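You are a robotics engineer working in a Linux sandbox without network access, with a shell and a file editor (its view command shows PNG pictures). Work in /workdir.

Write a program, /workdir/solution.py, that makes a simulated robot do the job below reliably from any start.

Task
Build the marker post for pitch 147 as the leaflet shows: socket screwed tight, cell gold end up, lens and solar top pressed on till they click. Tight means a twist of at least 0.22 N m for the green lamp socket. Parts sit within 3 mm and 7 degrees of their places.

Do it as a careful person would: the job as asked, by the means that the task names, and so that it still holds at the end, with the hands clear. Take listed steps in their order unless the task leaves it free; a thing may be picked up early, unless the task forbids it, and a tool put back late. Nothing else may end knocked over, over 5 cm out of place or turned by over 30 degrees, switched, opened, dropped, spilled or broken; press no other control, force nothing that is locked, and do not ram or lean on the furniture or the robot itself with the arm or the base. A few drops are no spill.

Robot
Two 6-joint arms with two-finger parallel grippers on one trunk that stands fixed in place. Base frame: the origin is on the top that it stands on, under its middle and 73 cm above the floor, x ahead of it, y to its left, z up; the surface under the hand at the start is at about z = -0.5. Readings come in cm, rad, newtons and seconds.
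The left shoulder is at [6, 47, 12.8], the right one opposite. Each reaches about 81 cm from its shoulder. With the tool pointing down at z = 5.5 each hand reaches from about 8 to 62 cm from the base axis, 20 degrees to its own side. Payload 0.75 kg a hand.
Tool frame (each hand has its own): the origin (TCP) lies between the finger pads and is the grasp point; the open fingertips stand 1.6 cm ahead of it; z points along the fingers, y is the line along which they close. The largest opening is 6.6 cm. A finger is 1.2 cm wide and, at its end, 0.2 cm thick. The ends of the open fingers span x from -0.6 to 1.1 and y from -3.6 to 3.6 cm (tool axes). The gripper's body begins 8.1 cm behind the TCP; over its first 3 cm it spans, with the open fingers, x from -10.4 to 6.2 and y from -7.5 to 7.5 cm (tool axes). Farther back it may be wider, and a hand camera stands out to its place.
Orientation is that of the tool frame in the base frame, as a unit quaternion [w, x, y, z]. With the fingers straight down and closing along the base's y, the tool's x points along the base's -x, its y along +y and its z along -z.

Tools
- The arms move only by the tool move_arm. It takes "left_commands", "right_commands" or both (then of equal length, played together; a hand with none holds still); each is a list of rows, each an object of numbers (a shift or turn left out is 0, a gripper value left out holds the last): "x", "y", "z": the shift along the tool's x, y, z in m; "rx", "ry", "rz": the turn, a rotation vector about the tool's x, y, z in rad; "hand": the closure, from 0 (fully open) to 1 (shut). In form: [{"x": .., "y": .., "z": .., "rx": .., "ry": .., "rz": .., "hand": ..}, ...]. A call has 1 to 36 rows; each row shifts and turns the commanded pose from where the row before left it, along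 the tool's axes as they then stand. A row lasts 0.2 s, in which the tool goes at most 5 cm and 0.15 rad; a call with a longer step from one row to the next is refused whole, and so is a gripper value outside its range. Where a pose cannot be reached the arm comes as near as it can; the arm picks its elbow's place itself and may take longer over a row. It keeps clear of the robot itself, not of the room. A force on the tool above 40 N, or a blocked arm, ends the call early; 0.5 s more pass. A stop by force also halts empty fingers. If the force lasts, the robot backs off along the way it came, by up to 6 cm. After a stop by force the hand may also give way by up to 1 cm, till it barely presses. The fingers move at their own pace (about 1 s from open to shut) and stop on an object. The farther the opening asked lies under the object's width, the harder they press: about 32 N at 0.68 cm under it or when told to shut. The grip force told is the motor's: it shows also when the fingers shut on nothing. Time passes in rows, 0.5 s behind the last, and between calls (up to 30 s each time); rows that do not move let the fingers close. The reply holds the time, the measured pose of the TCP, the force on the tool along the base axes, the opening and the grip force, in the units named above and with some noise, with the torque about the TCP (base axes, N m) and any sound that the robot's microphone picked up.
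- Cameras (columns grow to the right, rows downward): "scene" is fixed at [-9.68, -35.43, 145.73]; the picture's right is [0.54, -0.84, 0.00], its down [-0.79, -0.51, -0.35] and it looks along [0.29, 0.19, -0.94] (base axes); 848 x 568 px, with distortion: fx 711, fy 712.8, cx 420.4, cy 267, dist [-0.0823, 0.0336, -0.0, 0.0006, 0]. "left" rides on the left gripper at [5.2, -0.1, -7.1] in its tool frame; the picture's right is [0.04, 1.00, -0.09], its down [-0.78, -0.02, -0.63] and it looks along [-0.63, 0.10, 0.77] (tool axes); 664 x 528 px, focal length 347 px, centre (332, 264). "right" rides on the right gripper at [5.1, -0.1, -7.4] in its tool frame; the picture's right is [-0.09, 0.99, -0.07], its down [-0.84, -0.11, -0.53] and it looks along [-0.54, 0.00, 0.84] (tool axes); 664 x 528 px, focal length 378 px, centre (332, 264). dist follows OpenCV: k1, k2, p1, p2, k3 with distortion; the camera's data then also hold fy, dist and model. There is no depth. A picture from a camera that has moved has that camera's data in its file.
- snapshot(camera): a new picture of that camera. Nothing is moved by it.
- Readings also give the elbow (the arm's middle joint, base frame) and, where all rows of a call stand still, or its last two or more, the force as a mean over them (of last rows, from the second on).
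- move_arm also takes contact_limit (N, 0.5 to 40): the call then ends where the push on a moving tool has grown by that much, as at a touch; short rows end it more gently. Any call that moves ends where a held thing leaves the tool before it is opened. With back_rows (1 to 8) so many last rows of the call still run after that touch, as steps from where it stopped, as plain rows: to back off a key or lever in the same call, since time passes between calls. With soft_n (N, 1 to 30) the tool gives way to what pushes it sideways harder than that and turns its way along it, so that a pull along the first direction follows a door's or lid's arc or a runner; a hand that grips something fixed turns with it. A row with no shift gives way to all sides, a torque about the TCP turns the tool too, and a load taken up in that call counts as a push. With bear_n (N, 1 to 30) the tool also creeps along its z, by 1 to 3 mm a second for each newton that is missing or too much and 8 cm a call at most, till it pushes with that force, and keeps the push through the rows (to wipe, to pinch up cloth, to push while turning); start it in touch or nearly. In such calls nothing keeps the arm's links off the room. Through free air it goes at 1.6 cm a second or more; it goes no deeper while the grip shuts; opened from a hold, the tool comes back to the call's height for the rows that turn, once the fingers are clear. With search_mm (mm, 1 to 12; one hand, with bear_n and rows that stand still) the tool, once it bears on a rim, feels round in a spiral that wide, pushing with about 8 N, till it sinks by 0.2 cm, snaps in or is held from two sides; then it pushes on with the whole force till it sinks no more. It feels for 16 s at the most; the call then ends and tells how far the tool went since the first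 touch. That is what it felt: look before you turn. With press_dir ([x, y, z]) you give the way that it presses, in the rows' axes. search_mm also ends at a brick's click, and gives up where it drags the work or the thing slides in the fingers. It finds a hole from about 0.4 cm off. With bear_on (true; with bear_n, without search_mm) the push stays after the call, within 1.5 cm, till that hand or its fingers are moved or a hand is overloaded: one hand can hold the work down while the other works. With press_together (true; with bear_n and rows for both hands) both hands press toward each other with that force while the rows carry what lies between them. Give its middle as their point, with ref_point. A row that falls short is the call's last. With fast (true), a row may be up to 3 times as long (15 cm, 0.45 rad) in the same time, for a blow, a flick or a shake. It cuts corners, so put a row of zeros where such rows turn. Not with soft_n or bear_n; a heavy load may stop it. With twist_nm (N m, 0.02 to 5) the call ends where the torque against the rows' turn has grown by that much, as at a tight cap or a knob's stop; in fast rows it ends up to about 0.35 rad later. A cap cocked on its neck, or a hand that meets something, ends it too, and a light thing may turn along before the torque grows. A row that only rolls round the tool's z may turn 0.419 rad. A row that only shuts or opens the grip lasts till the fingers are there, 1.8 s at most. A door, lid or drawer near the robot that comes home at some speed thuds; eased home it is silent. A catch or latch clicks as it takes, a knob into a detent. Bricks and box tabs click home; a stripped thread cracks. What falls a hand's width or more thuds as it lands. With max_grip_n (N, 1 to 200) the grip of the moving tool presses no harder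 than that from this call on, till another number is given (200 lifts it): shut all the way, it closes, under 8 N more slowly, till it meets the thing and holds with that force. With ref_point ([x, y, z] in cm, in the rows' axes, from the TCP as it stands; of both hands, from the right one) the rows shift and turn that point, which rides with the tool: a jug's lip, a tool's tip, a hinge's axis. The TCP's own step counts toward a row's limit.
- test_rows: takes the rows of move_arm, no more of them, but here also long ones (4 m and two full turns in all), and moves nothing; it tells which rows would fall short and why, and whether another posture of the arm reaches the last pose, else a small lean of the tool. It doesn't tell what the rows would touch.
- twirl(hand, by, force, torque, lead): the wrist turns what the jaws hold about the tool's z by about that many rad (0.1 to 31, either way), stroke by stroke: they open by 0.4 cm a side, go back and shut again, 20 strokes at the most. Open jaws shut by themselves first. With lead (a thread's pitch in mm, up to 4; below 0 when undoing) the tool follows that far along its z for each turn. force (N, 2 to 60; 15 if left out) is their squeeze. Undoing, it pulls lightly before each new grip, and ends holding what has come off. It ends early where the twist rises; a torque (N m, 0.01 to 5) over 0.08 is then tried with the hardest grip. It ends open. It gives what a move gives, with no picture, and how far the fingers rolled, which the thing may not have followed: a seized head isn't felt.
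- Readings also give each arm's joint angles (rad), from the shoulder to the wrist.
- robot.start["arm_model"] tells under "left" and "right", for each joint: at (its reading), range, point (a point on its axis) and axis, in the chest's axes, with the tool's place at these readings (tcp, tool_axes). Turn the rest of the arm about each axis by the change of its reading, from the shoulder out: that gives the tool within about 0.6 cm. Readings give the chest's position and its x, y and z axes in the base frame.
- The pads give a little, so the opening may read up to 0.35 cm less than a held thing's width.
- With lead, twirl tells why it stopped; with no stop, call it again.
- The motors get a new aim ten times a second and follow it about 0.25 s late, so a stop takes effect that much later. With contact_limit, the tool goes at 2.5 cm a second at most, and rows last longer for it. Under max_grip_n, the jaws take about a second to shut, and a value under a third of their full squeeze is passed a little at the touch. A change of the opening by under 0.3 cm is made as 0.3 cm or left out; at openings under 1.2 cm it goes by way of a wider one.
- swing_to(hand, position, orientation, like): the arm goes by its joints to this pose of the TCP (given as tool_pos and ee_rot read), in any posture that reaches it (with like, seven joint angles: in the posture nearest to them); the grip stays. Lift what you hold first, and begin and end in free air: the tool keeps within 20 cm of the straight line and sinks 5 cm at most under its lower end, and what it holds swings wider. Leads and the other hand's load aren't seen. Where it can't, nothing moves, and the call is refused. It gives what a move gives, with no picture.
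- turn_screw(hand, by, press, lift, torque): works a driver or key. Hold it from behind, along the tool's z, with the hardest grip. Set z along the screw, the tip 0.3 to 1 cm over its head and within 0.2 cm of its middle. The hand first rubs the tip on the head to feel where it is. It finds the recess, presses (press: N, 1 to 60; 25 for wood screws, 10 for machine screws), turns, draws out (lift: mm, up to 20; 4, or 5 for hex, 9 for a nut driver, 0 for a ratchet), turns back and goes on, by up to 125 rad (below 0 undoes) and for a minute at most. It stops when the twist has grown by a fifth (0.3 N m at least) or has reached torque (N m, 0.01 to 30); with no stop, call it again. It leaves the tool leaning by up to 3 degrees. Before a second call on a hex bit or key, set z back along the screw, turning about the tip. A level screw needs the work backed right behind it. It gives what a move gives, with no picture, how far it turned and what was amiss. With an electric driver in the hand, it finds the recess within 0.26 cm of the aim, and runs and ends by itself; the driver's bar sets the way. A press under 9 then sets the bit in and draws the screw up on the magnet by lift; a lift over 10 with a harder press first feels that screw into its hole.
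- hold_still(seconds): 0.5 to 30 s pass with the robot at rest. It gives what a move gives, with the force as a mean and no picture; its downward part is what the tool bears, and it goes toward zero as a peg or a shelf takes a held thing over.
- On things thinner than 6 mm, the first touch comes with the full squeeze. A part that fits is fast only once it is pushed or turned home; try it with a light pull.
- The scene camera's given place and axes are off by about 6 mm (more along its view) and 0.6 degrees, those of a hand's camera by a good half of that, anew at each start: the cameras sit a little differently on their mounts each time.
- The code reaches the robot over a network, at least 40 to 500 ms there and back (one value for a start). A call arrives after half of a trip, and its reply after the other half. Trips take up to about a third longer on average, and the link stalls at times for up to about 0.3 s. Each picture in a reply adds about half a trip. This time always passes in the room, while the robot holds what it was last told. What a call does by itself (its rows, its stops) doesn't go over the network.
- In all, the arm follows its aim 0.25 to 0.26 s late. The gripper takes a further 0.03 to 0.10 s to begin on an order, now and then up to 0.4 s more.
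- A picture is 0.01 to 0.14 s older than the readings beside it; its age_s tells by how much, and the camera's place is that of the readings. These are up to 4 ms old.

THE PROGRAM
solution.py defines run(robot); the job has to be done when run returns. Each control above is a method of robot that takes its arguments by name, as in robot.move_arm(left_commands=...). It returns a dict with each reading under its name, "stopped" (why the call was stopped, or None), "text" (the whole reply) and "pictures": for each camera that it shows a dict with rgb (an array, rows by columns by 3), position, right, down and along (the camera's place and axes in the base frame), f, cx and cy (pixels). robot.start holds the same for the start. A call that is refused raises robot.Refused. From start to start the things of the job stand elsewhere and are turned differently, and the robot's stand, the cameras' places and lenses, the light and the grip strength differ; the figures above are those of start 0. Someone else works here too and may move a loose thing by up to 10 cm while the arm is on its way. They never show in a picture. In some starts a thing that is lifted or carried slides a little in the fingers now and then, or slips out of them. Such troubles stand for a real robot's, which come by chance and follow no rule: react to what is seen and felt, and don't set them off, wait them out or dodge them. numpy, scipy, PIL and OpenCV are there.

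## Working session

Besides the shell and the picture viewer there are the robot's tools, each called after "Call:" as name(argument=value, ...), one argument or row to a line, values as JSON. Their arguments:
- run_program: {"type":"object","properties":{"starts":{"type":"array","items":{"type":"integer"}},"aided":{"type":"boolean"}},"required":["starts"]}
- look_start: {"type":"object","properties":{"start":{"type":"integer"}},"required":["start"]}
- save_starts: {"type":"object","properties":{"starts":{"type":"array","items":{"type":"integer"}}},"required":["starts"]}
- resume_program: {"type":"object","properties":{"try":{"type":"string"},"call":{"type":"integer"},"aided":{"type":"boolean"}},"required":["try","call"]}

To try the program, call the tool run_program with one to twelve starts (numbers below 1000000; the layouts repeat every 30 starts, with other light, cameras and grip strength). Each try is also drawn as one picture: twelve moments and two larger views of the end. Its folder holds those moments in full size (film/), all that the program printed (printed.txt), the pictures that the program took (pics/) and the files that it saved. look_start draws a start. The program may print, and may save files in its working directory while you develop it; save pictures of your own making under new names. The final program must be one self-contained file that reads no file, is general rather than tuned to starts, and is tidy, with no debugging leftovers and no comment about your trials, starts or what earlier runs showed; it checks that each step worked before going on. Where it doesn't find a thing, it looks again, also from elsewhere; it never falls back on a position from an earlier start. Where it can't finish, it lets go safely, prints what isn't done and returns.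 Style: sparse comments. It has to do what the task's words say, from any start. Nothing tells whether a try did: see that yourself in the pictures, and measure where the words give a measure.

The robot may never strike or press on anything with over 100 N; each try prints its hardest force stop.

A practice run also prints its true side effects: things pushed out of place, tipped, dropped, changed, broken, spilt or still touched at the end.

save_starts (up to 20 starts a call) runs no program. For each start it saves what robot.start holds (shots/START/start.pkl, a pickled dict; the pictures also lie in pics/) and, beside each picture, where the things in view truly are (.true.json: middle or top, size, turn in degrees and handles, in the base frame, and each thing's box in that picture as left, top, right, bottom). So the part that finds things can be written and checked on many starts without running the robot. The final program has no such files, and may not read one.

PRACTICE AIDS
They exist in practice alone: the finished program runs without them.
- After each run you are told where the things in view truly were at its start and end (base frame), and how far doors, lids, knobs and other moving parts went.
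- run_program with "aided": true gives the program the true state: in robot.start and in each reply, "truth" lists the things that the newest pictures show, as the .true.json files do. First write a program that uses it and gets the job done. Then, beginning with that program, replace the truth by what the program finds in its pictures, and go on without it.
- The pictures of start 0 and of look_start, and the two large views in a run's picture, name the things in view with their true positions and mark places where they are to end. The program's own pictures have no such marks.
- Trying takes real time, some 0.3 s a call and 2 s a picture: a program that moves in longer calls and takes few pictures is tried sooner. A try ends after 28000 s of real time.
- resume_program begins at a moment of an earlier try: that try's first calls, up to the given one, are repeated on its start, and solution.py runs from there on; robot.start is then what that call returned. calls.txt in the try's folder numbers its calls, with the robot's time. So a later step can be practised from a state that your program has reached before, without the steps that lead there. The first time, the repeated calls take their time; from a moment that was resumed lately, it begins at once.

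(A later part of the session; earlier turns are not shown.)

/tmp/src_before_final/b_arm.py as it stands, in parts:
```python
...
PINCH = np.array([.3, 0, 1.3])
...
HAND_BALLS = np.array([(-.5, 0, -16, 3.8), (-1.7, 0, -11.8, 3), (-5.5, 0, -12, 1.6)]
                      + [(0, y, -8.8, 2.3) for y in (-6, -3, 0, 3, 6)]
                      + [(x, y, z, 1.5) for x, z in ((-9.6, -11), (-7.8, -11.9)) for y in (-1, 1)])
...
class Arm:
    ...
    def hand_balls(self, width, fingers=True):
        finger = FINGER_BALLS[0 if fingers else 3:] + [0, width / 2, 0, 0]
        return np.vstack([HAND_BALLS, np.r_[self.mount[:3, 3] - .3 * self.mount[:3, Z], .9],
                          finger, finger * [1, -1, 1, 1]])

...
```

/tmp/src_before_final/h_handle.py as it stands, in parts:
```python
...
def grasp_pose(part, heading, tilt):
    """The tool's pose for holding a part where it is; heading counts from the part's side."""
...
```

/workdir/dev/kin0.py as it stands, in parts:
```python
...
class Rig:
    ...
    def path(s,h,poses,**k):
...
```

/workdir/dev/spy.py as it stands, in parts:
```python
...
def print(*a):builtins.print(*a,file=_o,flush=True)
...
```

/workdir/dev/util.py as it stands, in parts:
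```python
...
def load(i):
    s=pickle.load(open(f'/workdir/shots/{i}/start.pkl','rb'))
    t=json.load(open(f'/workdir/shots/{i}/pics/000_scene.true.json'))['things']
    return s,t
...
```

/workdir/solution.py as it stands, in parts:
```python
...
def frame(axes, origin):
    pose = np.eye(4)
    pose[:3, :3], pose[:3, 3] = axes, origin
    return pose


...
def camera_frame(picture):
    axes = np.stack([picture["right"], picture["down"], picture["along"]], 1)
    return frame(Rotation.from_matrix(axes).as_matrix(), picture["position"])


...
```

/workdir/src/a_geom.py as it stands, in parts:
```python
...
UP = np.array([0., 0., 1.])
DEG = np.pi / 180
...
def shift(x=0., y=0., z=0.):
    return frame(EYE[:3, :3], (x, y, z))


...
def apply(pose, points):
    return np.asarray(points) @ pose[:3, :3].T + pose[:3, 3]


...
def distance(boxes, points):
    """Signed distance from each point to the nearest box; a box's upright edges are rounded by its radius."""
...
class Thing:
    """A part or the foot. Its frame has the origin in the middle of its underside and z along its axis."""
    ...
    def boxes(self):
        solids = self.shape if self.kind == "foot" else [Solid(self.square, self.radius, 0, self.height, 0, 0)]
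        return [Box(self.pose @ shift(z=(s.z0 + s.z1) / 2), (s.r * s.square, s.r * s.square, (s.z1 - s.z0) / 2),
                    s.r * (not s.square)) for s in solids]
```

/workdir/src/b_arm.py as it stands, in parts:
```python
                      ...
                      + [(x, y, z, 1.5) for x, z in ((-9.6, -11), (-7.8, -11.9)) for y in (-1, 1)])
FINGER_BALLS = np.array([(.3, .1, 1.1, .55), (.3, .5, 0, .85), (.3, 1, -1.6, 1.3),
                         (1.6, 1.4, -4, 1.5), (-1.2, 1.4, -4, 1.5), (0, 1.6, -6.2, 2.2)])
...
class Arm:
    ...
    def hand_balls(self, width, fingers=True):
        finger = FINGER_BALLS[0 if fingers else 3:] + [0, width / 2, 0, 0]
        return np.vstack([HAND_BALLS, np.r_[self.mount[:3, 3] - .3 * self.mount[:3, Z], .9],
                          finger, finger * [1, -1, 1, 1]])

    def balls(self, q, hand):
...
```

Call:
run_program(
  starts=[1200,2313,3426,4539,5652,6765,7878,8991,10104,11217],
)

```text
start 1200: the program ran to its end; ended at 2057 s after 1149 calls; force stops 0; side effects: none; picture: runs/025_start1200/film.png
truly, at the start (base frame, cm): black post plinth middle [27.5, 12.4, 0.3], turned 151.0 degrees; yellow reflector band middle [23.8, -52.8, 0.0], turned 134.0 degrees; green number block middle [53.1, -51.2, 1.0], turned 152.0 degrees; blue number block middle [48.4, -1.0, 1.0], turned 140.0 degrees; red number block middle [0.8, 19.7, 1.0], turned -23.0 degrees; yellow reflector band middle [17.4, -1.8, 0.0], turned 5.0 degrees; white tent block middle [43.6, 15.7, 1.0], turned -110.0 degrees; grey cover plate middle [44.8, -17.5, 0.0], turned -88.0 degrees; purple lamp cell middle [32.2, -28.3, 1.8], turned 54.0 degrees; white light ring middle [20.5, 22.8, 0.2], turned -72.0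 degrees; green lamp socket middle [27.8, -41.5, 0.9], turned 157.0 degrees; clear lamp lens middle [18.0, -13.1, 1.8], turned -77.0 degrees; black solar top middle [44.0, -27.0, 0.3], turned -76.0 degrees; marker post foot middle [30.9, -8.5, 10.0], turned -80.0 degrees; leaflet middle [57.8, 26.3, 11.9], turned -80.0 degrees
truly, at the end (base frame, cm): black post plinth middle [31.0, -8.7, 3.6], turned 100.0 degrees; yellow reflector band middle [31.0, -8.6, 4.9], turned 100.0 degrees; green number block middle [31.0, -8.6, 7.0], turned -171.0 degrees; blue number block middle [31.0, -8.7, 9.9], turned 99.0 degrees; red number block middle [31.0, -8.7, 12.9], turned -81.0 degrees; yellow reflector band middle [31.0, -8.6, 14.9], turned -81.0 degrees; white tent block middle [30.9, -8.7, 16.9], turned -171.0 degrees; grey cover plate middle [31.0, -8.7, 18.9], turned -79.0 degrees; purple lamp cell middle [31.0, -8.7, 23.1], turned 110.0 degrees; white light ring middle [31.0, -8.7, 22.8], turned -106.0 degrees; green lamp socket middle [31.0, -8.6, 20.7], turned 150.0 degrees; clear lamp lens middle [31.0, -8.6, 23.7], turned -126.0 degrees; black solar top middle [31.0, -8.6, 26.4], turned -80.0 degrees
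Trying again: the band is no longer where it was.
The marker post is built.

start 2313: the program ran to its end; ended at 2425 s after 1284 calls; force stops 0; side effects: none; picture: runs/025_start2313/film.png
truly, at the start (base frame, cm): black post plinth middle [37.3, 37.7, 0.5], turned 100.0 degrees; yellow reflector band middle [24.3, 42.6, 0.2], turned 86.0 degrees; green number block middle [48.1, 19.4, 1.2], turned 112.0 degrees; blue number block middle [33.6, 10.4, 1.2], turned -180.0 degrees; red number block middle [46.7, -2.0, 1.2], turned -179.0 degrees; yellow reflector band middle [60.5, -11.6, 0.2], turned -50.0 degrees; white tent block middle [47.6, -12.4, 1.2], turned -136.0 degrees; grey cover plate middle [14.0, 29.8, 0.1], turned -6.0 degrees; purple lamp cell middle [57.8, -30.3, 2.0], turned 158.0 degrees; white light ring middle [42.2, -44.9, 0.4], turned 173.0 degrees; green lamp socket middle [22.7, 3.8, 1.1], turned 51.0 degrees; clear lamp lens middle [48.3, -21.3, 2.0], turned -22.0 degrees; black solar top middle [55.0, -45.2, 0.5], turned 49.0 degrees; marker post foot middle [35.0, -2.8, 10.4], turned -83.0 degrees; leaflet middle [62.1, 23.9, 12.7], turned -83.0 degrees
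truly, at the end (base frame, cm): black post plinth middle [35.0, -2.8, 3.8], turned 6.0 degrees; yellow reflector band middle [34.9, -2.8, 5.2], turned -84.0 degrees; green number block middle [34.9, -2.7, 7.3], turned 97.0 degrees; blue number block middle [34.9, -2.8, 10.3], turned -173.0 degrees; red number block middle [34.9, -2.8, 13.3], turned 7.0 degrees; yellow reflector band middle [34.9, -2.7, 15.4], turned 5.0 degrees; white tent block middle [34.9, -2.8, 17.4], turned -174.0 degrees; grey cover plate middle [34.9, -2.8, 19.4], turned 96.0 degrees; white light ring middle [34.9, -2.7, 23.4], turned -167.0 degrees; green lamp socket middle [34.9, -2.8, 21.3], turned -68.0 degrees; clear lamp lens middle [34.9, -2.8, 24.3], turned -31.0 degrees; black solar top middle [34.9, -2.8, 27.0], turned 69.0 degrees
The marker post is built.

start 3426: the program ran to its end; ended at 2505 s after 1276 calls; force stops 1, the hardest at 47 N; side effects: none; picture: runs/025_start3426/film.png
truly, at the start (base frame, cm): black post plinth middle [35.2, 22.3, 0.3], turned 59.0 degrees; yellow reflector band middle [0.9, 28.3, 0.0], turned -47.0 degrees; green number block middle [37.8, 11.4, 1.0], turned -120.0 degrees; blue number block middle [39.3, -25.4, 1.0], turned -165.0 degrees; red number block middle [28.0, 41.2, 1.0], turned 130.0 degrees; yellow reflector band middle [18.0, 14.9, 0.0], turned -149.0 degrees; white tent block middle [47.9, 3.2, 1.0], turned 160.0 degrees; grey cover plate middle [14.9, 22.8, -0.1], turned 12.0 degrees; purple lamp cell middle [-0.2, -18.6, 1.8], turned -158.0 degrees; white light ring middle [45.3, -31.9, 0.2], turned -146.0 degrees; green lamp socket middle [14.2, -21.8, 0.9], turned -167.0 degrees; clear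 lamp lens middle [26.8, 23.1, 1.9], turned 12.0 degrees; black solar top middle [40.1, -7.3, 0.3], turned 28.0 degrees; marker post foot middle [25.8, 1.8, 10.3], turned -76.0 degrees; leaflet middle [49.7, 33.5, 11.9], turned -76.0 degrees
truly, at the end (base frame, cm): black post plinth middle [25.8, 1.8, 3.6], turned -76.0 degrees; yellow reflector band middle [25.8, 1.8, 5.1], turned -166.0 degrees; red number block middle [25.8, 1.8, 13.3], turned 13.0 degrees; yellow reflector band middle [25.8, 1.9, 15.4], turned 13.0 degrees; white tent block middle [25.9, 1.9, 17.5], turned -167.0 degrees; grey cover plate middle [25.9, 1.9, 19.5], turned 13.0 degrees; white light ring middle [25.9, 1.9, 23.6], turned -71.0 degrees; green lamp socket middle [25.8, 1.8, 21.4], turned -178.0 degrees; clear lamp lens middle [25.8, 1.8, 24.5], turned 9.0 degrees; black solar top middle [25.8, 1.8, 27.2], turned 27.0 degrees; leaflet middle [49.7, 33.5, 11.9], turned -76.0 degrees
Trying again: the post is not where it was.
Trying again: the left arm stopped: stopped in row 7 (left hand): the force on the tool passed its limit at 47 N (the readings are from after the stop); the commanded pose is now the measured one.
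The marker post is built.

start 4539: the program ran to its end; ended at 2189 s after 1189 calls; force stops 0; side effects: none; picture: runs/025_start4539/film.png
truly, at the start (base frame, cm): black post plinth middle [26.4, -39.7, 0.4], turned 23.0 degrees; yellow reflector band middle [48.8, -9.2, 0.1], turned 42.0 degrees; green number block middle [14.6, -13.2, 1.1], turned 179.0 degrees; blue number block middle [20.8, 29.8, 1.1], turned -51.0 degrees; red number block middle [45.0, 21.4, 1.1], turned -135.0 degrees; yellow reflector band middle [20.2, 13.3, 0.1], turned 176.0 degrees; white tent block middle [12.7, 2.3, 1.1], turned 99.0 degrees; grey cover plate middle [54.9, -17.2, 0.0], turned 94.0 degrees; white light ring middle [35.3, 37.2, 0.3], turned 151.0 degrees; green lamp socket middle [35.2, -42.1, 1.0], turned -136.0 degrees; clear lamp lens middle [33.7, 14.9, 1.9], turned -90.0 degrees; black solar top middle [37.6, -19.5, 0.4], turned -138.0 degrees; marker post foot middle [31.2, -1.0, 10.1], turned -92.0 degrees; leaflet middle [63.0, 24.3, 13.0], turned -92.0 degrees
truly, at the end (base frame, cm): black post plinth middle [31.3, -0.9, 3.6], turned 178.0 degrees; yellow reflector band middle [31.3, -0.9, 15.0], turned 177.0 degrees; green number block middle [31.3, -0.9, 7.1], turned -92.0 degrees; blue number block middle [31.2, -0.9, 10.0], turned 178.0 degrees; red number block middle [31.3, -1.0, 13.0], turned 87.0 degrees; yellow reflector band middle [31.3, -1.0, 5.0], turned 88.0 degrees; white tent block middle [31.2, -0.9, 17.0], turned 87.0 degrees; grey cover plate middle [31.3, -0.9, 19.0], turned 87.0 degrees; purple lamp cell middle [31.2, -1.0, 23.2], turned -50.0 degrees; white light ring middle [31.3, -1.0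, 22.9], turned 134.0 degrees; green lamp socket middle [31.2, -0.9, 20.8], turned 109.0 degrees; clear lamp lens middle [31.2, -0.9, 23.8], turned -76.0 degrees; black solar top middle [31.2, -0.9, 26.5], turned -93.0 degrees
Trying again: the band is no longer where it was.
Trying again: the left arm stopped: stopped in row 5 (left hand): the held thing left the tool; the commanded pose is now the measured one.
The marker post is built.

start 5652: the program ran to its end; ended at 2109 s after 1087 calls; force stops 0; side effects: none; picture: runs/025_start5652/film.png
truly, at the start (base frame, cm): black post plinth middle [27.0, 32.6, 0.2], turned -141.0 degrees; yellow reflector band middle [35.8, -29.0, -0.1], turned 61.0 degrees; green number block middle [37.4, 38.2, 0.9], turned -129.0 degrees; blue number block middle [43.2, 21.6, 0.9], turned 6.0 degrees; red number block middle [48.5, 0.1, 0.9], turned -85.0 degrees; yellow reflector band middle [28.1, 18.3, -0.1], turned -78.0 degrees; white tent block middle [55.9, -14.2, 0.9], turned -32.0 degrees; grey cover plate middle [15.1, 3.2, -0.2], turned 104.0 degrees; purple lamp cell middle [41.6, -12.6, 1.8], turned 121.0 degrees; white light ring middle [25.8, -36.4, 0.1], turned -70.0 degrees; green lamp socket middle [28.2, -11.6, 0.8], turned 153.0 degrees; clear lamp lens middle [49.8, -23.8, 1.9], turned -89.0 degrees; black solar top middle [34.8, -19.2, 0.2], turned -79.0 degrees; marker post foot middle [32.7, 3.7, 10.9], turned -93.0 degrees; leaflet middle [61.3, 34.8, 13.1], turned -92.0 degrees
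truly, at the end (base frame, cm): black post plinth middle [32.7, 3.8, 3.8], turned -93.0 degrees; yellow reflector band middle [32.7, 3.9, 16.3], turned 86.0 degrees; green number block middle [32.7, 3.8, 7.6], turned 177.0 degrees; blue number block middle [32.6, 3.8, 10.8], turned -93.0 degrees; red number block middle [32.6, 3.8, 14.1], turned -93.0 degrees; yellow reflector band middle [32.7, 3.9, 5.3], turned -93.0 degrees; white tent block middle [32.6, 3.8, 18.6], turned 86.0 degrees; grey cover plate middle [32.6, 3.9, 20.7], turned 86.0 degrees; purple lamp cell middle [32.7, 3.9, 25.4], turned 160.0 degrees; white light ring middle [32.7, 3.9, 25.1], turned 30.0 degrees; green lamp socket middle [32.6, 3.8, 22.8], turned 37.0 degrees; clear lamp lens middle [32.6, 3.8, 26.1], turned -38.0 degrees; black solar top middle [32.6, 3.8, 29.0], turned -38.0 degrees
Trying again: the plinth is no longer where it was.
The marker post is built.

start 6765: the program ran to its end; ended at 2120 s after 1194 calls; force stops 0; side effects: none; picture: runs/025_start6765/film.png
truly, at the start (base frame, cm): black post plinth middle [18.4, -13.8, 0.7], turned 102.0 degrees; yellow reflector band middle [17.0, 35.7, 0.4], turned 102.0 degrees; green number block middle [39.8, -0.3, 1.4], turned 7.0 degrees; blue number block middle [22.1, 22.9, 1.4], turned -61.0 degrees; red number block middle [6.6, 24.2, 1.4], turned -12.0 degrees; yellow reflector band middle [45.3, -24.7, 0.4], turned -69.0 degrees; white tent block middle [47.7, 5.3, 1.4], turned 6.0 degrees; grey cover plate middle [21.1, 46.2, 0.3], turned 64.0 degrees; purple lamp cell middle [29.6, 20.9, 2.3], turned 53.0 degrees; white light ring middle [5.1, -9.7, 0.6], turned 61.0 degrees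; green lamp socket middle [28.2, -13.9, 1.3], turned -75.0 degrees; clear lamp lens middle [7.1, -24.3, 2.3], turned 122.0 degrees; black solar top middle [21.3, -27.4, 0.7], turned -86.0 degrees; marker post foot middle [27.3, 4.3, 11.1], turned -86.0 degrees; leaflet middle [51.7, 42.0, 13.6], turned -96.0 degrees
truly, at the end (base frame, cm): black post plinth middle [27.3, 4.4, 4.2], turned -177.0 degrees; yellow reflector band middle [27.3, 4.3, 16.3], turned -86.0 degrees; green number block middle [27.3, 4.3, 7.8], turned -176.0 degrees; blue number block middle [27.3, 4.3, 11.0], turned -176.0 degrees; red number block middle [27.3, 4.3, 14.1], turned -86.0 degrees; yellow reflector band middle [27.3, 4.3, 5.6], turned -87.0 degrees; white tent block middle [27.2, 4.3, 18.5], turned -87.0 degrees; grey cover plate middle [27.3, 4.3, 20.5], turned -177.0 degrees; purple lamp cell middle [27.3, 4.4, 25.1], turned 70.0 degrees; white light ring middle [27.3, 4.4, 24.8], turned 4.0 degrees; green lamp socket middle [27.3, 4.3, 22.5], turned 171.0 degrees; clear lamp lens middle [27.3, 4.3, 25.7], turned 140.0 degrees; black solar top middle [27.3, 4.3, 28.6], turned -39.0 degrees; leaflet middle [51.7, 42.0, 13.6], turned -96.0 degrees
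The marker post is built.

start 7878: the program ran to its end; ended at 2005 s after 1115 calls; force stops 0; side effects: none; picture: runs/025_start7878/film.png
truly, at the start (base frame, cm): black post plinth middle [26.4, 39.8, 0.7], turned 126.0 degrees; yellow reflector band middle [34.8, -17.2, 0.4], turned -140.0 degrees; green number block middle [32.9, 24.3, 1.4], turned 84.0 degrees; blue number block middle [45.0, -28.3, 1.4], turned -164.0 degrees; red number block middle [17.8, -16.0, 1.4], turned -22.0 degrees; yellow reflector band middle [31.6, -8.2, 0.4], turned -179.0 degrees; white tent block middle [24.5, -24.8, 1.4], turned 46.0 degrees; grey cover plate middle [-7.5, 34.1, 0.3], turned 13.0 degrees; purple lamp cell middle [34.2, -2.6, 2.2], turned -93.0 degrees; white light ring middle [16.7, -32.0, 0.6], turned 156.0 degrees; green lamp socket middle [30.5, 12.6, 1.3], turned 31.0 degrees; clear lamp lens middle [20.0, 26.1, 2.3], turned 130.0 degrees; black solar top middle [9.6, 25.1, 0.7], turned -130.0 degrees; marker post foot middle [18.2, 7.3, 10.9], turned -91.0 degrees; leaflet middle [48.3, 41.4, 13.0], turned -86.0 degrees
truly, at the end (base frame, cm): black post plinth middle [18.2, 7.3, 4.1], turned 180.0 degrees; yellow reflector band middle [18.1, 7.4, 16.0], turned 179.0 degrees; green number block middle [18.2, 7.3, 7.7], turned 89.0 degrees; blue number block middle [18.2, 7.4, 10.8], turned 178.0 degrees; red number block middle [18.2, 7.3, 13.9], turned 89.0 degrees; yellow reflector band middle [18.2, 7.3, 5.6], turned 179.0 degrees; white tent block middle [18.2, 7.3, 18.1], turned -2.0 degrees; grey cover plate middle [18.2, 7.3, 20.2], turned 178.0 degrees; purple lamp cell middle [18.2, 7.4, 24.6],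 turned -95.0 degrees; white light ring middle [18.2, 7.4, 24.3], turned -86.0 degrees; green lamp socket middle [18.2, 7.3, 22.1], turned -113.0 degrees; clear lamp lens middle [18.2, 7.3, 25.2], turned 83.0 degrees; black solar top middle [18.2, 7.3, 28.0], turned -176.0 degrees; leaflet middle [48.3, 41.4, 13.0], turned -86.0 degrees
Trying again: the red is no longer where it was.
The marker post is built.

start 8991: the program ran to its end; ended at 2380 s after 1259 calls; force stops 0; side effects: none; picture: runs/025_start8991/film.png
truly, at the start (base frame, cm): black post plinth middle [11.9, 24.5, 0.5], turned -106.0 degrees; yellow reflector band middle [14.7, 7.9, 0.2], turned -156.0 degrees; green number block middle [53.4, -28.8, 1.2], turned -179.0 degrees; blue number block middle [52.8, -11.4, 1.2], turned -147.0 degrees; red number block middle [41.4, 16.3, 1.2], turned -145.0 degrees; yellow reflector band middle [47.8, 25.5, 0.2], turned 21.0 degrees; white tent block middle [23.3, 20.5, 1.2], turned -137.0 degrees; grey cover plate middle [20.0, -30.1, 0.1], turned 180.0 degrees; purple lamp cell middle [33.0, 29.2, 2.0], turned 125.0 degrees; white light ring middle [46.1, -8.9, 0.4], turned -111.0 degrees; green lamp socket middle [20.6, -10.0, 1.1], turned 13.0 degrees; clear lamp lens middle [37.4, -21.4, 2.1], turned 61.0 degrees; black solar top middle [25.1, -38.1, 0.5], turned -85.0 degrees; marker post foot middle [34.8, 1.5, 10.7], turned -89.0 degrees; leaflet middle [64.6, 26.5, 13.1], turned -90.0 degrees
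truly, at the end (base frame, cm): black post plinth middle [34.7, 1.6, 3.9], turned -179.0 degrees; yellow reflector band middle [34.8, 1.5, 5.4], turned -88.0 degrees; green number block middle [34.8, 1.5, 7.5], turned -179.0 degrees; blue number block middle [34.8, 1.5, 10.6], turned -90.0 degrees; red number block middle [34.8, 1.6, 13.7], turned -90.0 degrees; yellow reflector band middle [34.8, 1.5, 15.8], turned 0.0 degrees; white tent block middle [34.8, 1.5, 18.0], turned 90.0 degrees; grey cover plate middle [34.8, 1.5, 20.0], turned -90.0 degrees; purple lamp cell middle [34.8, 1.6, 24.5], turned 126.0 degrees; white light ring middle [34.8, 1.6, 24.2], turned -125.0 degrees; green lamp socket middle [34.8, 1.6, 22.0], turned 111.0 degrees; clear lamp lens middle [34.8, 1.6, 25.1], turned 107.0 degrees; black solar top middle [34.8, 1.6, 27.9], turned -129.0 degrees
Trying again: the cover is no longer where it was.
The marker post is built.

start 10104: the program ran to its end; ended at 2274 s after 1227 calls; force stops 0; side effects: none; picture: runs/025_start10104/film.png
truly, at the start (base frame, cm): black post plinth middle [46.9, 11.3, -0.1], turned -148.0 degrees; yellow reflector band middle [12.3, 4.3, -0.4], turned 83.0 degrees; green number block middle [39.5, 25.1, 0.7], turned 168.0 degrees; blue number block middle [43.3, -16.4, 0.7], turned -172.0 degrees; red number block middle [30.0, 22.9, 0.7], turned 61.0 degrees; yellow reflector band middle [56.1, -37.9, -0.4], turned -103.0 degrees; white tent block middle [36.2, 13.7, 0.7], turned -170.0 degrees; grey cover plate middle [9.7, 22.6, -0.5], turned 107.0 degrees; purple lamp cell middle [47.0, -32.9, 1.6], turned -94.0 degrees; white light ring middle [35.5, -23.2, -0.2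], turned -60.0 degrees; green lamp socket middle [22.0, -30.0, 0.6], turned -35.0 degrees; clear lamp lens middle [29.5, -37.0, 1.7], turned 58.0 degrees; black solar top middle [42.7, 40.7, -0.1], turned -137.0 degrees; marker post foot middle [35.3, -0.1, 10.9], turned -82.0 degrees; leaflet middle [61.0, 21.6, 11.8], turned -83.0 degrees
truly, at the end (base frame, cm): black post plinth middle [35.3, 0.0, 3.6], turned -171.0 degrees; yellow reflector band middle [35.3, 0.0, 5.1], turned 98.0 degrees; green number block middle [35.3, -0.1, 7.4], turned -172.0 degrees; blue number block middle [35.2, -0.1, 10.8], turned -82.0 degrees; red number block middle [35.3, -0.1, 14.1], turned 97.0 degrees; yellow reflector band middle [35.3, 0.0, 16.4], turned -83.0 degrees; white tent block middle [35.3, -0.1, 18.7], turned -173.0 degrees; grey cover plate middle [35.3, -0.1, 20.9], turned -173.0 degrees; purple lamp cell middle [35.3, -0.1, 25.6], turned -27.0 degrees; white light ring middle [35.3, 0.0, 25.4], turned -84.0 degrees; green lamp socket middle [35.3, -0.1, 23.0], turned -56.0 degrees; clear lamp lens middle [35.3, -0.1, 26.4], turned 46.0 degrees; black solar top middle [35.3, -0.1, 29.3], turned 155.0 degrees
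Trying again: the red is no longer where it was.
The marker post is built.

start 11217: the program ran to its end; ended at 2482 s after 1100 calls; force stops 0; side effects: none; picture: runs/025_start11217/film.png
truly, at the start (base frame, cm): black post plinth middle [27.4, 25.7, 0.8], turned 108.0 degrees; yellow reflector band middle [7.0, 15.7, 0.5], turned 176.0 degrees; green number block middle [41.6, -16.3, 1.5], turned -177.0 degrees; blue number block middle [13.0, 24.4, 1.5], turned -51.0 degrees; red number block middle [23.2, 13.2, 1.5], turned -68.0 degrees; yellow reflector band middle [6.3, -32.0, 0.5], turned 83.0 degrees; white tent block middle [19.2, -32.4, 1.5], turned 108.0 degrees; grey cover plate middle [46.9, -34.8, 0.4], turned -36.0 degrees; purple lamp cell middle [4.9, -10.6, 2.3], turned -178.0 degrees; white light ring middle [18.3, -24.9, 0.7], turned -86.0 degrees; green lamp socket middle [29.4, -19.2, 1.4], turned -152.0 degrees; clear lamp lens middle [50.6, -23.8, 2.3], turned 125.0 degrees; black solar top middle [35.3, 26.8, 0.8], turned 141.0 degrees; marker post foot middle [23.3, -8.6, 10.6], turned -79.0 degrees; leaflet middle [49.8, 25.7, 13.3], turned -81.0 degrees
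truly, at the end (base frame, cm): black post plinth middle [23.3, -8.6, 4.1], turned 101.0 degrees; yellow reflector band middle [23.4, -8.6, 15.5], turned 100.0 degrees; green number block middle [23.3, -8.6, 7.5], turned -170.0 degrees; blue number block middle [23.3, -8.5, 10.5], turned 11.0 degrees; red number block middle [23.3, -8.6, 13.4], turned 11.0 degrees; yellow reflector band middle [23.3, -8.6, 5.4], turned -170.0 degrees; white tent block middle [23.3, -8.6, 17.5], turned -81.0 degrees; grey cover plate middle [23.3, -8.6, 19.5], turned 10.0 degrees; purple lamp cell middle [23.3, -8.5, 23.7], turned 132.0 degrees; white light ring middle [23.3, -8.5, 23.5], turned -106.0 degrees; green lamp socket middle [23.3, -8.6, 21.3], turned 18.0 degrees; clear lamp lens middle [23.3, -8.6, 24.4], turned -166.0 degrees; black solar top middle [23.3, -8.6, 27.0], turned 76.0 degrees
Trying again: the band is no longer where it was.
The marker post is built.
```

View /workdir/runs/025_start3426/film.png

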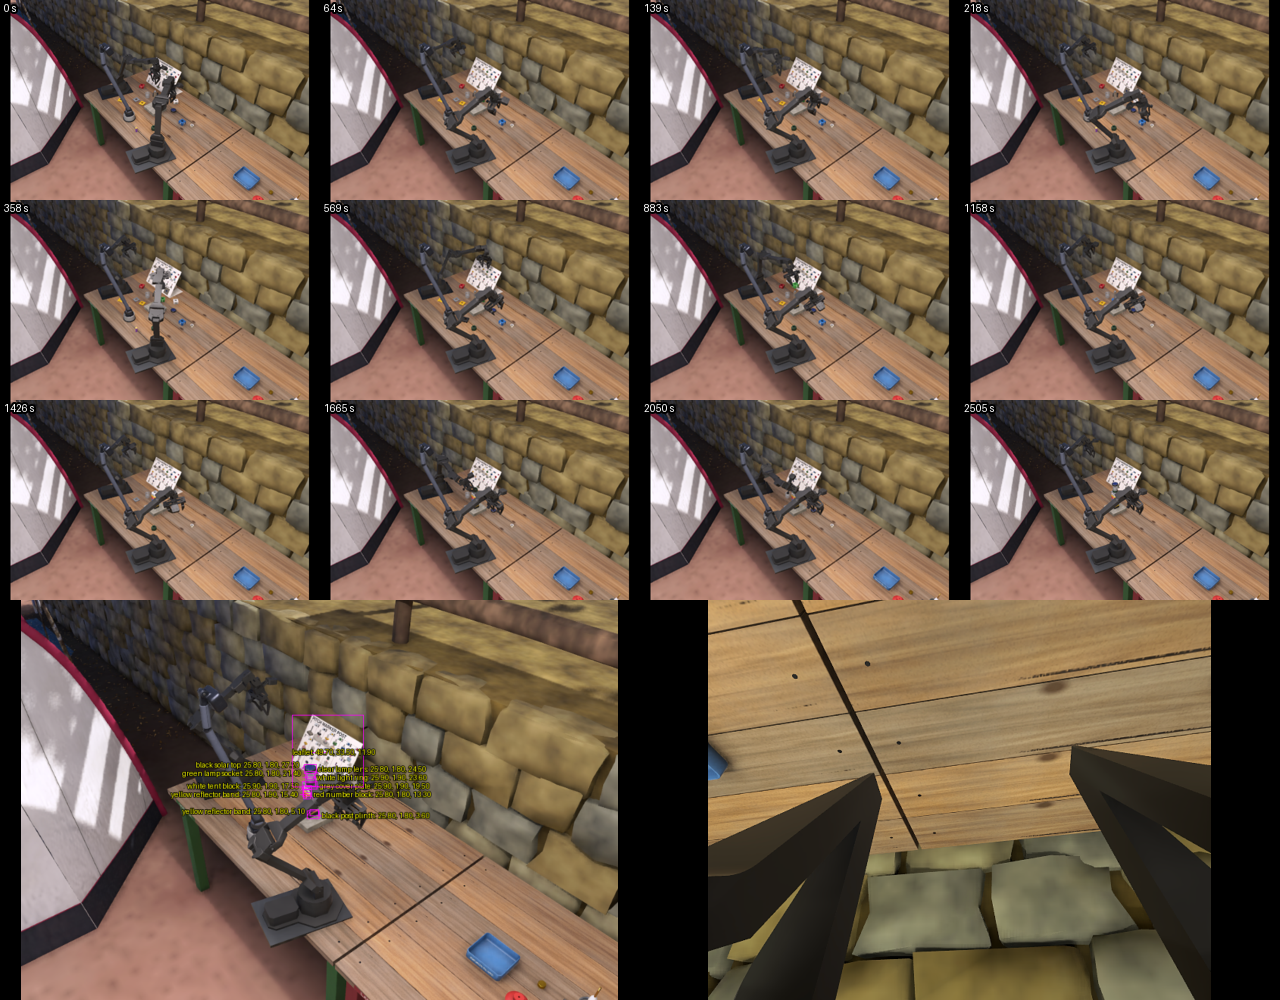

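```bash
cd /workdir; ls runs/025_start3426 runs/025_start3426/film; ls runs/025_start3426/pics | wc -l; ls runs/025_start3426/pics | tail -4; grep -v -E "s (move_arm|hold_still|snapshot)$" runs/025_start3426/calls.txt | head -20; cat runs/025_start3426/printed.txt
```

```text
runs/025_start3426:
calls.txt
film
film.png
pics
printed.txt
solution.py

runs/025_start3426/film:
00_0s.png
01_64s.png
02_139s.png
03_218s.png
04_358s.png
05_569s.png
06_883s.png
07_1158s.png
08_1426s.png
09_1665s.png
10_2050s.png
11_2505s.png
326
939_left.json
939_left.png
969_left.json
969_left.png
Trying again: the post is not where it was.
Trying again: the left arm stopped: stopped in row 7 (left hand): the force on the tool passed its limit at 47 N (the readings are from after the stop); the commanded pose is now the measured one.
The marker post is built.
```

```bash
cd /workdir && cat > dev/sheet.py <<'EOF'
import sys,glob,cv2,numpy as np,os
run=sys.argv[1];a,b=int(sys.argv[2]),int(sys.argv[3]);w=int(sys.argv[4]) if len(sys.argv)>4 else 110
fs=sorted((int(os.path.basename(f).split('_')[0]),f) for f in glob.glob(f'runs/{run}/pics/*.png'))
fs=[x for x in fs if a<=x[0]<=b];h=w*4//5;c=1540//w
ims=[]
for n,f in fs:
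    im=cv2.resize(cv2.imread(f),(w,h),interpolation=cv2.INTER_AREA);cv2.putText(im,str(n)+f.split('_')[-1][0],(1,12),0,.45,(255,255,0),1);ims.append(im)
while len(ims)%c:ims.append(ims[0]*0)
cv2.imwrite('/tmp/m.png',np.vstack([np.hstack(ims[i:i+c]) for i in range(0,len(ims),c)]))
EOF
python3 dev/sheet.py 025_start3426 140 1300
```

```text
(no output)
```

View /tmp/m.png

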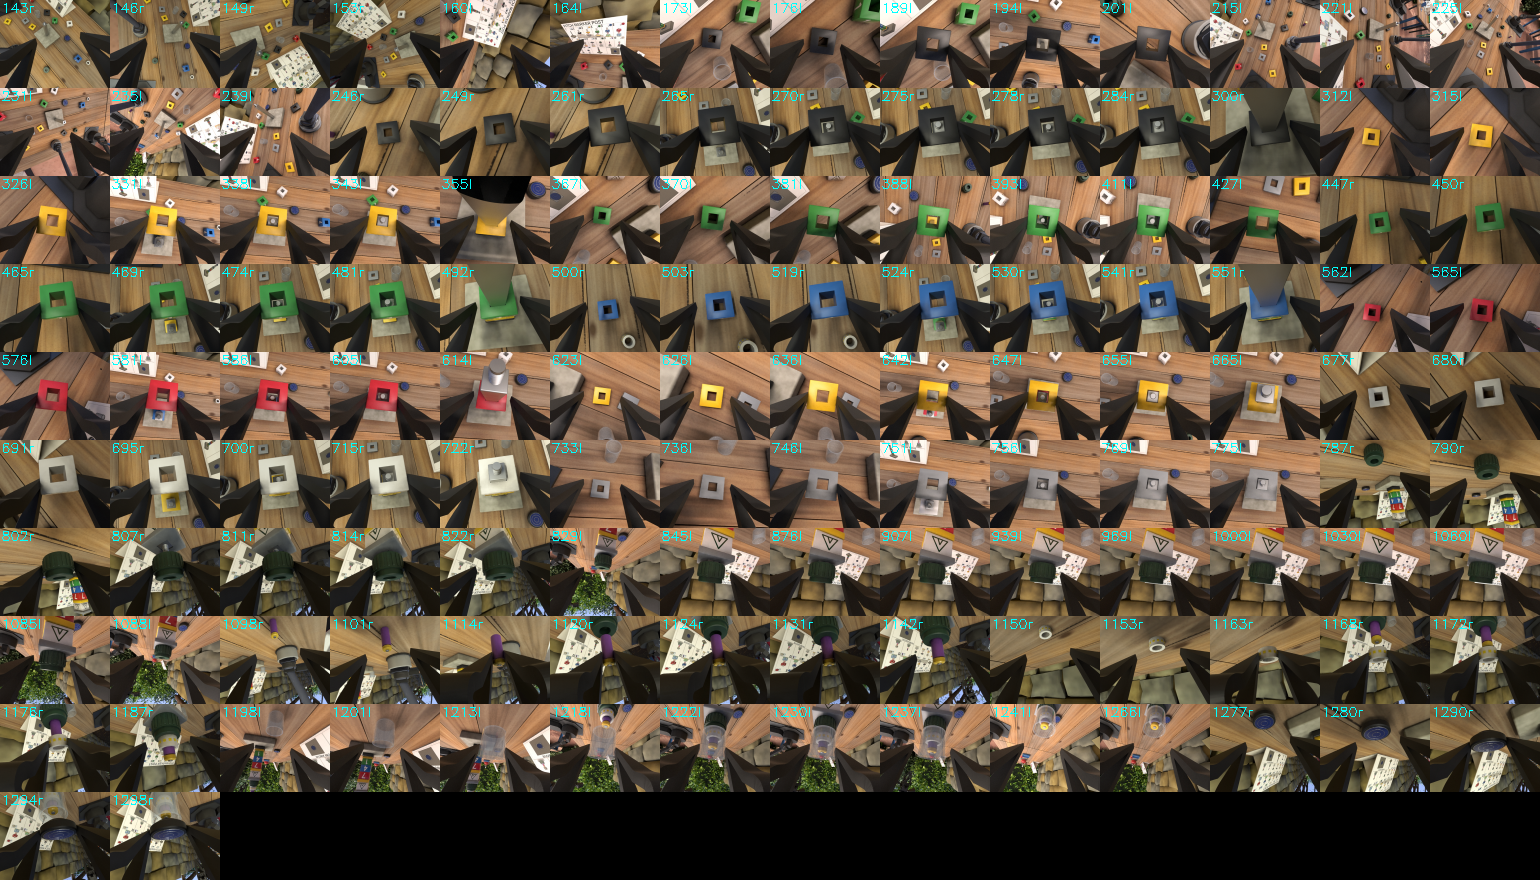

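```bash
cd /workdir && cat runs/025_start3426/pics/411_left.json; echo; python3 - <<'EOF'
import json,numpy as np,glob
from solution import *
import pickle
d='runs/025_start3426/pics/'
import os
print(sorted(os.listdir(d))[:6])
mount=frame(Rotation.from_matrix(np.stack([[0.04,1,-.09],[-.78,-.02,-.63],[-.63,.1,.77]],1)).as_matrix(),[5.2,-.1,-7.1])
for n in (176,189,194,315,343,370,388,393,411,427,565,605,614,655,769):
    j=json.load(open(d+f'{n}_left.json'));T=camera_frame(j)@inv(mount)
    print(n,T[:3,3].round(1),'tilt',round(np.degrees(np.arctan2(T[2,0],-T[2,2]))), 'z',T[:3,2].round(2))
EOF
grep -n snapshot runs/025_start3426/calls.txt | awk -F: '$1>340&&$1<430' ; awk '$1>=384&&$1<=405' runs/025_start3426/calls.txt | tr '\n' ';'; python3 dev/sheet.py 025_start3426 367 430 380
```

```text
{"position": [26.23, -0.03, 30.21], "right": [-0.9333, -0.3592, -0.0062], "down": [-0.353, 0.9135, 0.2024], "along": [-0.067, 0.1911, -0.9793], "f": 347.1, "cx": 332.0, "cy": 264.0, "age_s": 0.03}
['000_left.json', '000_left.png', '000_right.json', '000_right.png', '000_scene.json', '000_scene.png']
176 [35.5 22.   4.3] tilt 29 z [ 0.48 -0.14 -0.87]
189 [35.7 22.   8.6] tilt 30 z [ 0.49 -0.14 -0.86]
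194 [30.   3.2 25.9] tilt 31 z [ 0.46  0.24 -0.85]
315 [ 1.2 28.1  4. ] tilt 50 z [-0.56  0.52 -0.65]
343 [25.7  1.7 22.1] tilt 53 z [ 0.75  0.28 -0.6 ]
370 [38.1 11.   5.1] tilt 30 z [ 0.49 -0.13 -0.86]
388 [27.7 -2.6 26.1] tilt 29 z [ 0.27 -0.42 -0.86]
393 [26.6  1.4 22.8] tilt 29 z [ 0.28 -0.41 -0.87]
411 [26.5  1.5 21.6] tilt 27 z [ 0.25 -0.4  -0.88]
427 [ 4.7 21.1 10.1] tilt 31 z [ 0.47  0.21 -0.85]
565 [28.4 40.7  5.4] tilt 51 z [-0.54  0.57 -0.62]
605 [25.5  1.7 22.9] tilt 53 z [ 0.75  0.28 -0.6 ]
614 [25.5  1.3 15.6] tilt 52 z [ 0.75  0.27 -0.61]
655 [25.8  1.8 21.6] tilt 44 z [ 0.65  0.26 -0.71]
769 [25.5  1.6 22.2] tilt 53 z [ 0.75  0.27 -0.6 ]
342:342 885.8 s snapshot
347:347 891.9 s snapshot
365:365 909.7 s snapshot
380:380 949.5 s snapshot
399:399 1000.6 s snapshot
402:402 1003.7 s snapshot
417:417 1021.2 s snapshot
421:421 1032.5 s snapshot
426:426 1038.6 s snapshot
384 954.8 s move_arm;385 955.7 s move_arm;386 957.2 s move_arm;387 958.5 s hold_still;388 962.0 s move_arm;389 963.6 s move_arm;390 964.9 s move_arm;391 966.1 s hold_still;392 967.5 s move_arm;393 975.5 s move_arm;394 980.4 s move_arm;395 988.5 s move_arm;396 996.4 s move_arm;397 999.1 s move_arm;398 1000.4 s hold_still;399 1000.6 s snapshot;400 1002.3 s move_arm;401 1003.5 s hold_still;402 1003.7 s snapshot;403 1005.0 s move_arm;404 1006.5 s move_arm;405 1007.5 s move_arm;
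```

View /tmp/m.png

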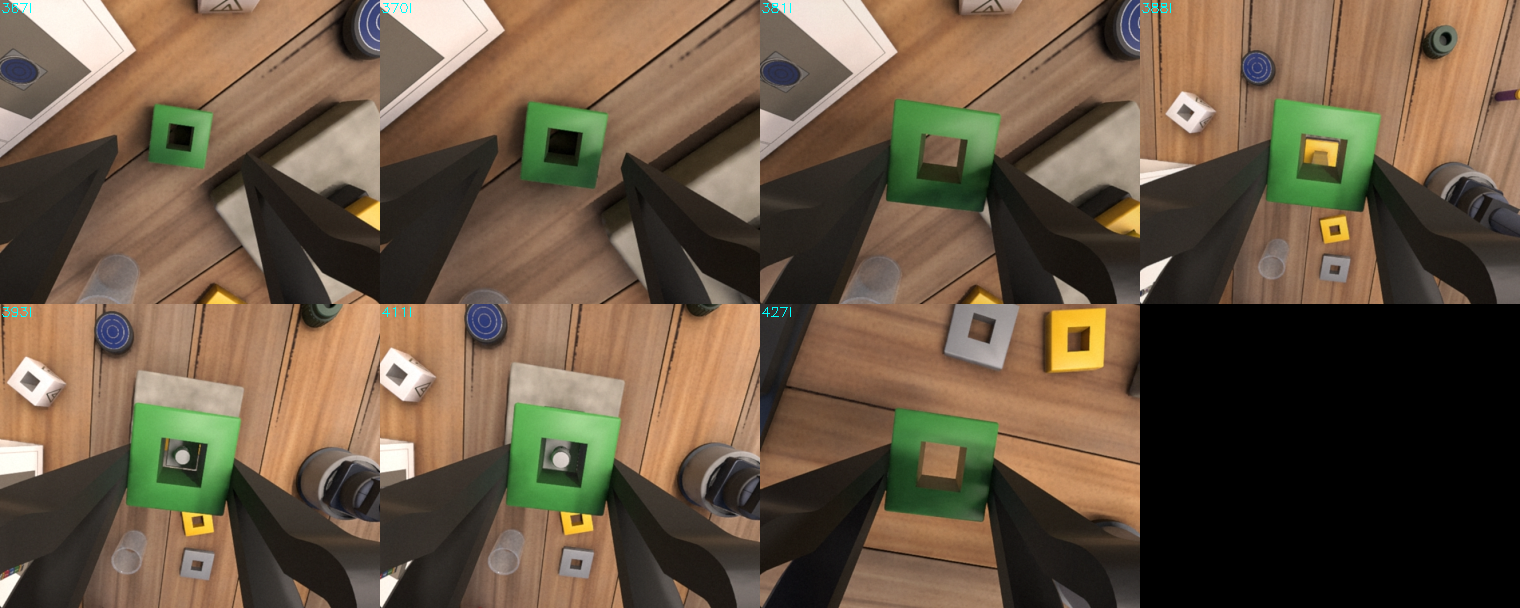

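```bash
cd /workdir && awk '$1>=364&&$1<=381' runs/025_start3426/calls.txt | tr '\n' ';'; cat > solution.py <<'EOF'
import numpy as np
def run(robot):
    s=robot.start
    print(s['text'][:260]); print(s['left_tool_pos'], s['left_ee_rot'], s['left_ft_force'], s['left_ft_torque'])
    p=robot.snapshot(camera='left')['pictures']['left']; print(p['position'])
EOF
```

```text
364 909.5 s hold_still;365 909.7 s snapshot;366 911.6 s move_arm;367 913.3 s move_arm;368 915.1 s move_arm;369 916.8 s move_arm;370 918.7 s move_arm;371 920.2 s move_arm;372 921.8 s move_arm;373 923.3 s move_arm;374 925.4 s move_arm;375 926.6 s hold_still;376 933.3 s move_arm;377 941.5 s move_arm;378 948.0 s move_arm;379 949.3 s hold_still;380 949.5 s snapshot;381 952.0 s move_arm;
```

Call:
resume_program(
  try="025_start3426",
  call=374,
)

```text
start 3426: the program ran to its end; ended at 926 s after 1 calls; force stops 1, the hardest at 47 N; side effects: post one is still touched; post foot is still touched; picture: runs/026_start3426/film.png
truly, at the start (base frame, cm): black post plinth middle [35.2, 22.3, 0.3], turned 59.0 degrees; yellow reflector band middle [0.9, 28.3, 0.0], turned -47.0 degrees; green number block middle [37.8, 11.4, 1.0], turned -120.0 degrees; blue number block middle [39.3, -25.4, 1.0], turned -165.0 degrees; red number block middle [28.0, 41.2, 1.0], turned 130.0 degrees; yellow reflector band middle [18.0, 14.9, 0.0], turned -149.0 degrees; white tent block middle [47.9, 3.2, 1.0], turned 160.0 degrees; grey cover plate middle [14.9, 22.8, -0.1], turned 12.0 degrees; purple lamp cell middle [-0.2, -18.6, 1.8], turned -158.0 degrees; white light ring middle [45.3, -31.9, 0.2], turned -146.0 degrees; green lamp socket middle [14.2, -21.8, 0.9], turned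 -167.0 degrees; clear lamp lens middle [26.8, 23.1, 1.9], turned 12.0 degrees; black solar top middle [40.1, -7.3, 0.3], turned 28.0 degrees; marker post foot middle [25.8, 1.8, 10.3], turned -76.0 degrees; leaflet middle [49.7, 33.5, 11.9], turned -76.0 degrees
truly, at the end (base frame, cm): black post plinth middle [25.8, 1.8, 3.6], turned -76.0 degrees; green number block middle [25.9, 1.8, 11.1], turned -166.0 degrees; blue number block middle [39.3, -25.4, 1.0], turned -165.0 degrees; red number block middle [28.0, 41.2, 1.0], turned 130.0 degrees; yellow reflector band middle [18.0, 14.9, 0.0], turned -149.0 degrees; white tent block middle [47.9, 3.2, 1.0], turned 160.0 degrees; grey cover plate middle [14.9, 22.8, -0.1], turned 12.0 degrees; white light ring middle [45.3, -31.9, 0.2], turned -146.0 degrees; green lamp socket middle [14.2, -21.8, 0.9], turned -167.0 degrees; clear lamp lens middle [26.8, 23.1, 1.9], turned 12.0 degrees; black solar top middle [40.1, -7.3, 0.3], turned 28.0 degrees; marker post foot middle [25.8, 1.8, 10.3], turned -76.0 degrees; leaflet middle [49.7, 33.5, 11.9], turned -76.0 degrees
t: 925.4
left_tool_pos: [25.46, 2.02, 12.51]
left_ee_rot: [0.127, 0.75, -0.617, 0.203]
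left_ft_force: [0.4, -1.8, 2.3]
left_ft_torque: [0.18, 0.03, 0.04]
left_grip_width: 4.47
left_gripper_force: 33.3
left_joint angles: [1.143, 0.201, 0.0, 1.74, 0.073, 0.723, 
[25.46, 2.02, 12.51] [0.127, 0.75, -0.617, 0.203] [0.4, -1.8, 2.3] [0.18, 0.03, 0.04]
[25.54  0.49 21.09]
```

```bash
cd /workdir && ./mkfinal && python3 - <<'EOF'
import glob,pickle,json,re
from solution import *
np.set_printoptions(precision=2,suppress=True,linewidth=200)
def gap(m,t):
    t*=DEG;c=m[:3,3]-.3*m[:3,2]-PINCH
    return .2-(c[0]*np.cos(t)+c[2]*np.sin(t))-.975-.9
class R: pass
rows=[];seen=set()
for f in sorted(glob.glob('runs/02[1-4]*/state.pkl')):
    s=pickle.load(open(f,'rb'));r=R();r.start=s['start']
    for side,(e,m) in zip(('left','right'),s['arms']):
        t=Arm(r,side).told_mount
        rows.append([*t[:3,3],*m[:3,3],gap(t,42),gap(m,42),gap(m,45)])
rows=np.array(rows);print(len(rows));print(np.percentile(rows,[0,5,25,50,75,95,100],axis=0))
# slide residuals
last=[]
for f in glob.glob('runs/02[134]*/out.txt'):
    L=[l for l in open(f) if l.startswith(('   lower','   thread','  seated'))]
    on=False
    for a,b in zip(L,L[1:]):
        if a.startswith('   thread'):on=True
        elif a.startswith('  seated'):on=False
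        elif on:
            p=a.replace('[',' ').replace(']',' ').split()
            if b.startswith('  seated') or (b.startswith('   lower') and b.split()[2]!=p[2]):last.append((float(p[5]),f[5:17],p[1],p[2]))
print(len(last),sorted(last)[::-1][:12])
EOF
cat runs/025_start3426/pics/000_left.json
```

```text
1712 lines
80
[[ 4.62 -0.9  -7.46  4.1  -1.07 -8.1   0.03 -0.35  0.18]
 [ 4.67 -0.67 -7.4   4.52 -0.62 -7.67  0.11 -0.1   0.43]
 [ 4.95 -0.18 -7.3   4.78 -0.23 -7.38  0.26  0.26  0.75]
 [ 5.11  0.07 -7.13  5.04  0.05 -7.15  0.42  0.46  1.  ]
 [ 5.31  0.31 -6.99  5.42  0.39 -6.89  0.56  0.64  1.14]
 [ 5.69  0.84 -6.84  5.71  0.96 -6.43  0.73  0.89  1.39]
 [ 5.74  0.93 -6.77  6.04  1.19 -5.88  0.82  1.09  1.61]]
1461 [(11.3, '024_start111', '317', '-14.4'), (8.9, '024_start111', '313', '-12.1'), (7.1, '023_start103', '293', '-6.8'), (6.8, '024_start111', '309', '-9.8'), (6.3, '024_start110', '1099', '-1.4'), (5.3, '021_start11/', '430', '-7.6'), (4.9, '023_start103', '289', '-4.7'), (4.8, '024_start111', '305', '-7.5'), (4.8, '024_start111', '304', '-5.2'), (4.8, '024_start111', '303', '-2.9'), (4.8, '023_start103', '351', '-2.8'), (4.6, '023_start99/', '293', '-11.5')]
{"position": [22.66, 6.71, 34.28], "right": [-0.1359, 0.9907, 0.0018], "down": [0.8402, 0.1142, 0.5302], "along": [0.5251, 0.0735, -0.8479], "f": 347.1, "cx": 332.0, "cy": 264.0, "age_s": 0.026}
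```

Call:
save_starts(
  starts=[3426],
)

```text
shots/3426: start.pkl, pics/000_scene.true.json, pics/000_right.true.json, pics/000_left.true.json
```

```bash
cd /workdir && grep -E "lower (30[0-9]|31[0-9]|32[0-5]) |seated 3[23]" runs/024_start111/out.txt | awk 'NR%3==0' | head -12; python3 - <<'EOF'
from dev.ed import *
sub('b',("""        return np.vstack([HAND_BALLS, np.r_[self.mount[:3, 3] - .3 * self.mount[:3, Z], .9],
                          finger, finger * [1, -1, 1, 1]])
""","""        camera = CAMERA_BALLS + np.r_[apply(self.mount, -.3 * UP), 0]
        return np.vstack([HAND_BALLS, camera, finger, finger * [1, -1, 1, 1]])
"""),("FINGER_BALLS = np","CAMERA_BALLS = np.array([(0, 0, 0, .9), (-1.4, 0, -1, 1.1)])\nFINGER_BALLS = np"))
EOF
./mkfinal; python3 - <<'EOF'
import glob,pickle,sys
sys.path.insert(0,'/tmp')
import solution as N, final_v1 as O, numpy as np
np.set_printoptions(precision=2,suppress=True,linewidth=200)
class R: pass
out={}
for f in sorted(glob.glob('runs/02[1-4]*/state.pkl')):
    s=pickle.load(open(f,'rb'));r=R();r.start=s['start']
    for side,(e,m) in zip(('left','right'),s['arms']):
        foot=N.Thing('foot',N.EYE,s['scale'])
        for t in (-10,5,20,22,32,39,42,45):
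            g=[]
            for M in (O,N):
                a=M.Arm(r,side);a.mount=m;b=a.hand_balls(6,False)
                g.append(min((N.distance(foot.boxes(),N.apply(N.grasp_pose(N.Thing('green',N.shift(z=z),s['scale']),0,t*N.DEG),b[:,:3]))-b[:,3]).min() for z in np.linspace(6.5,26,6)))
            out.setdefault(t,[]).append(g)
for t,g in out.items():
    g=np.array(g);print(t,'old',np.percentile(g[:,0],[0,50,100]),(g[:,0]>-.25).sum(),'new',np.percentile(g[:,1],[0,50,100]),(g[:,1]>-.25).sum())
EOF
```

```text
   lower 304 -5.2 [ 0.2  0.5  4.8  0.8 -0.3 -0.2] [1.5 3.2 1.8]
   lower 307 -9.8 [-0.   0.6  6.9  1.  -0.5  0.1] [3.9 7.8 0.8]
   lower 310 -12.1 [ 0.2  0.7 10.9  1.5 -0.8 -0.2] [4.7 6.2 5.4]
   lower 313 -12.1 [ 0.1  0.9  8.9  1.7 -0.6 -0.5] [ 7.6 10.2  5.1]
   lower 316 -14.4 [ 0.4  0.8 11.6  1.7 -0.8 -0.6] [ 6.9 11.9  5.3]
1713 lines
-10 old [-3.72 -3.16 -2.77] 0 new [-3.72 -3.16 -2.77] 0
5 old [-1.95 -1.89 -1.82] 0 new [-1.95 -1.89 -1.82] 0
20 old [-1.   -0.38  0.49] 27 new [-2.02 -1.61 -0.84] 0
22 old [-1.31 -0.72  0.14] 6 new [-2.01 -1.4  -0.84] 0
32 old [-1.75 -1.16 -0.64] 0 new [-1.75 -1.16 -0.64] 0
39 old [-0.9  -0.03  0.52] 57 new [-0.9  -0.03  0.52] 57
42 old [-0.37  0.5   1.06] 79 new [-0.37  0.5   1.06] 79
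45 old [0.16 1.01 1.58] 80 new [0.16 1.01 1.58] 80
```

```bash
cd /workdir && cp solution.py /tmp/final_v2.py && cat > dev/ends.py <<'EOF'
import sys,glob,cv2,numpy as np,os
ims=[]
for d in sorted(glob.glob(f'runs/{sys.argv[1]}_*')):
    fs=sorted((int(os.path.basename(f).split('_')[0]),f) for f in glob.glob(d+'/pics/*.png'))
    im=cv2.resize(cv2.imread(fs[int(sys.argv[2])][1])[:340,140:520][::-1,::-1],(266,238),interpolation=cv2.INTER_AREA)
    cv2.putText(im,d.split('start')[1],(2,16),0,.6,(255,255,0),2);ims.append(im)
while len(ims)%5:ims.append(ims[0]*0)
cv2.imwrite('/tmp/m.png',np.vstack([np.hstack(ims[i:i+5]) for i in range(0,len(ims),5)]))
EOF
python3 dev/ends.py 025 -1
```

```text
(no output)
```

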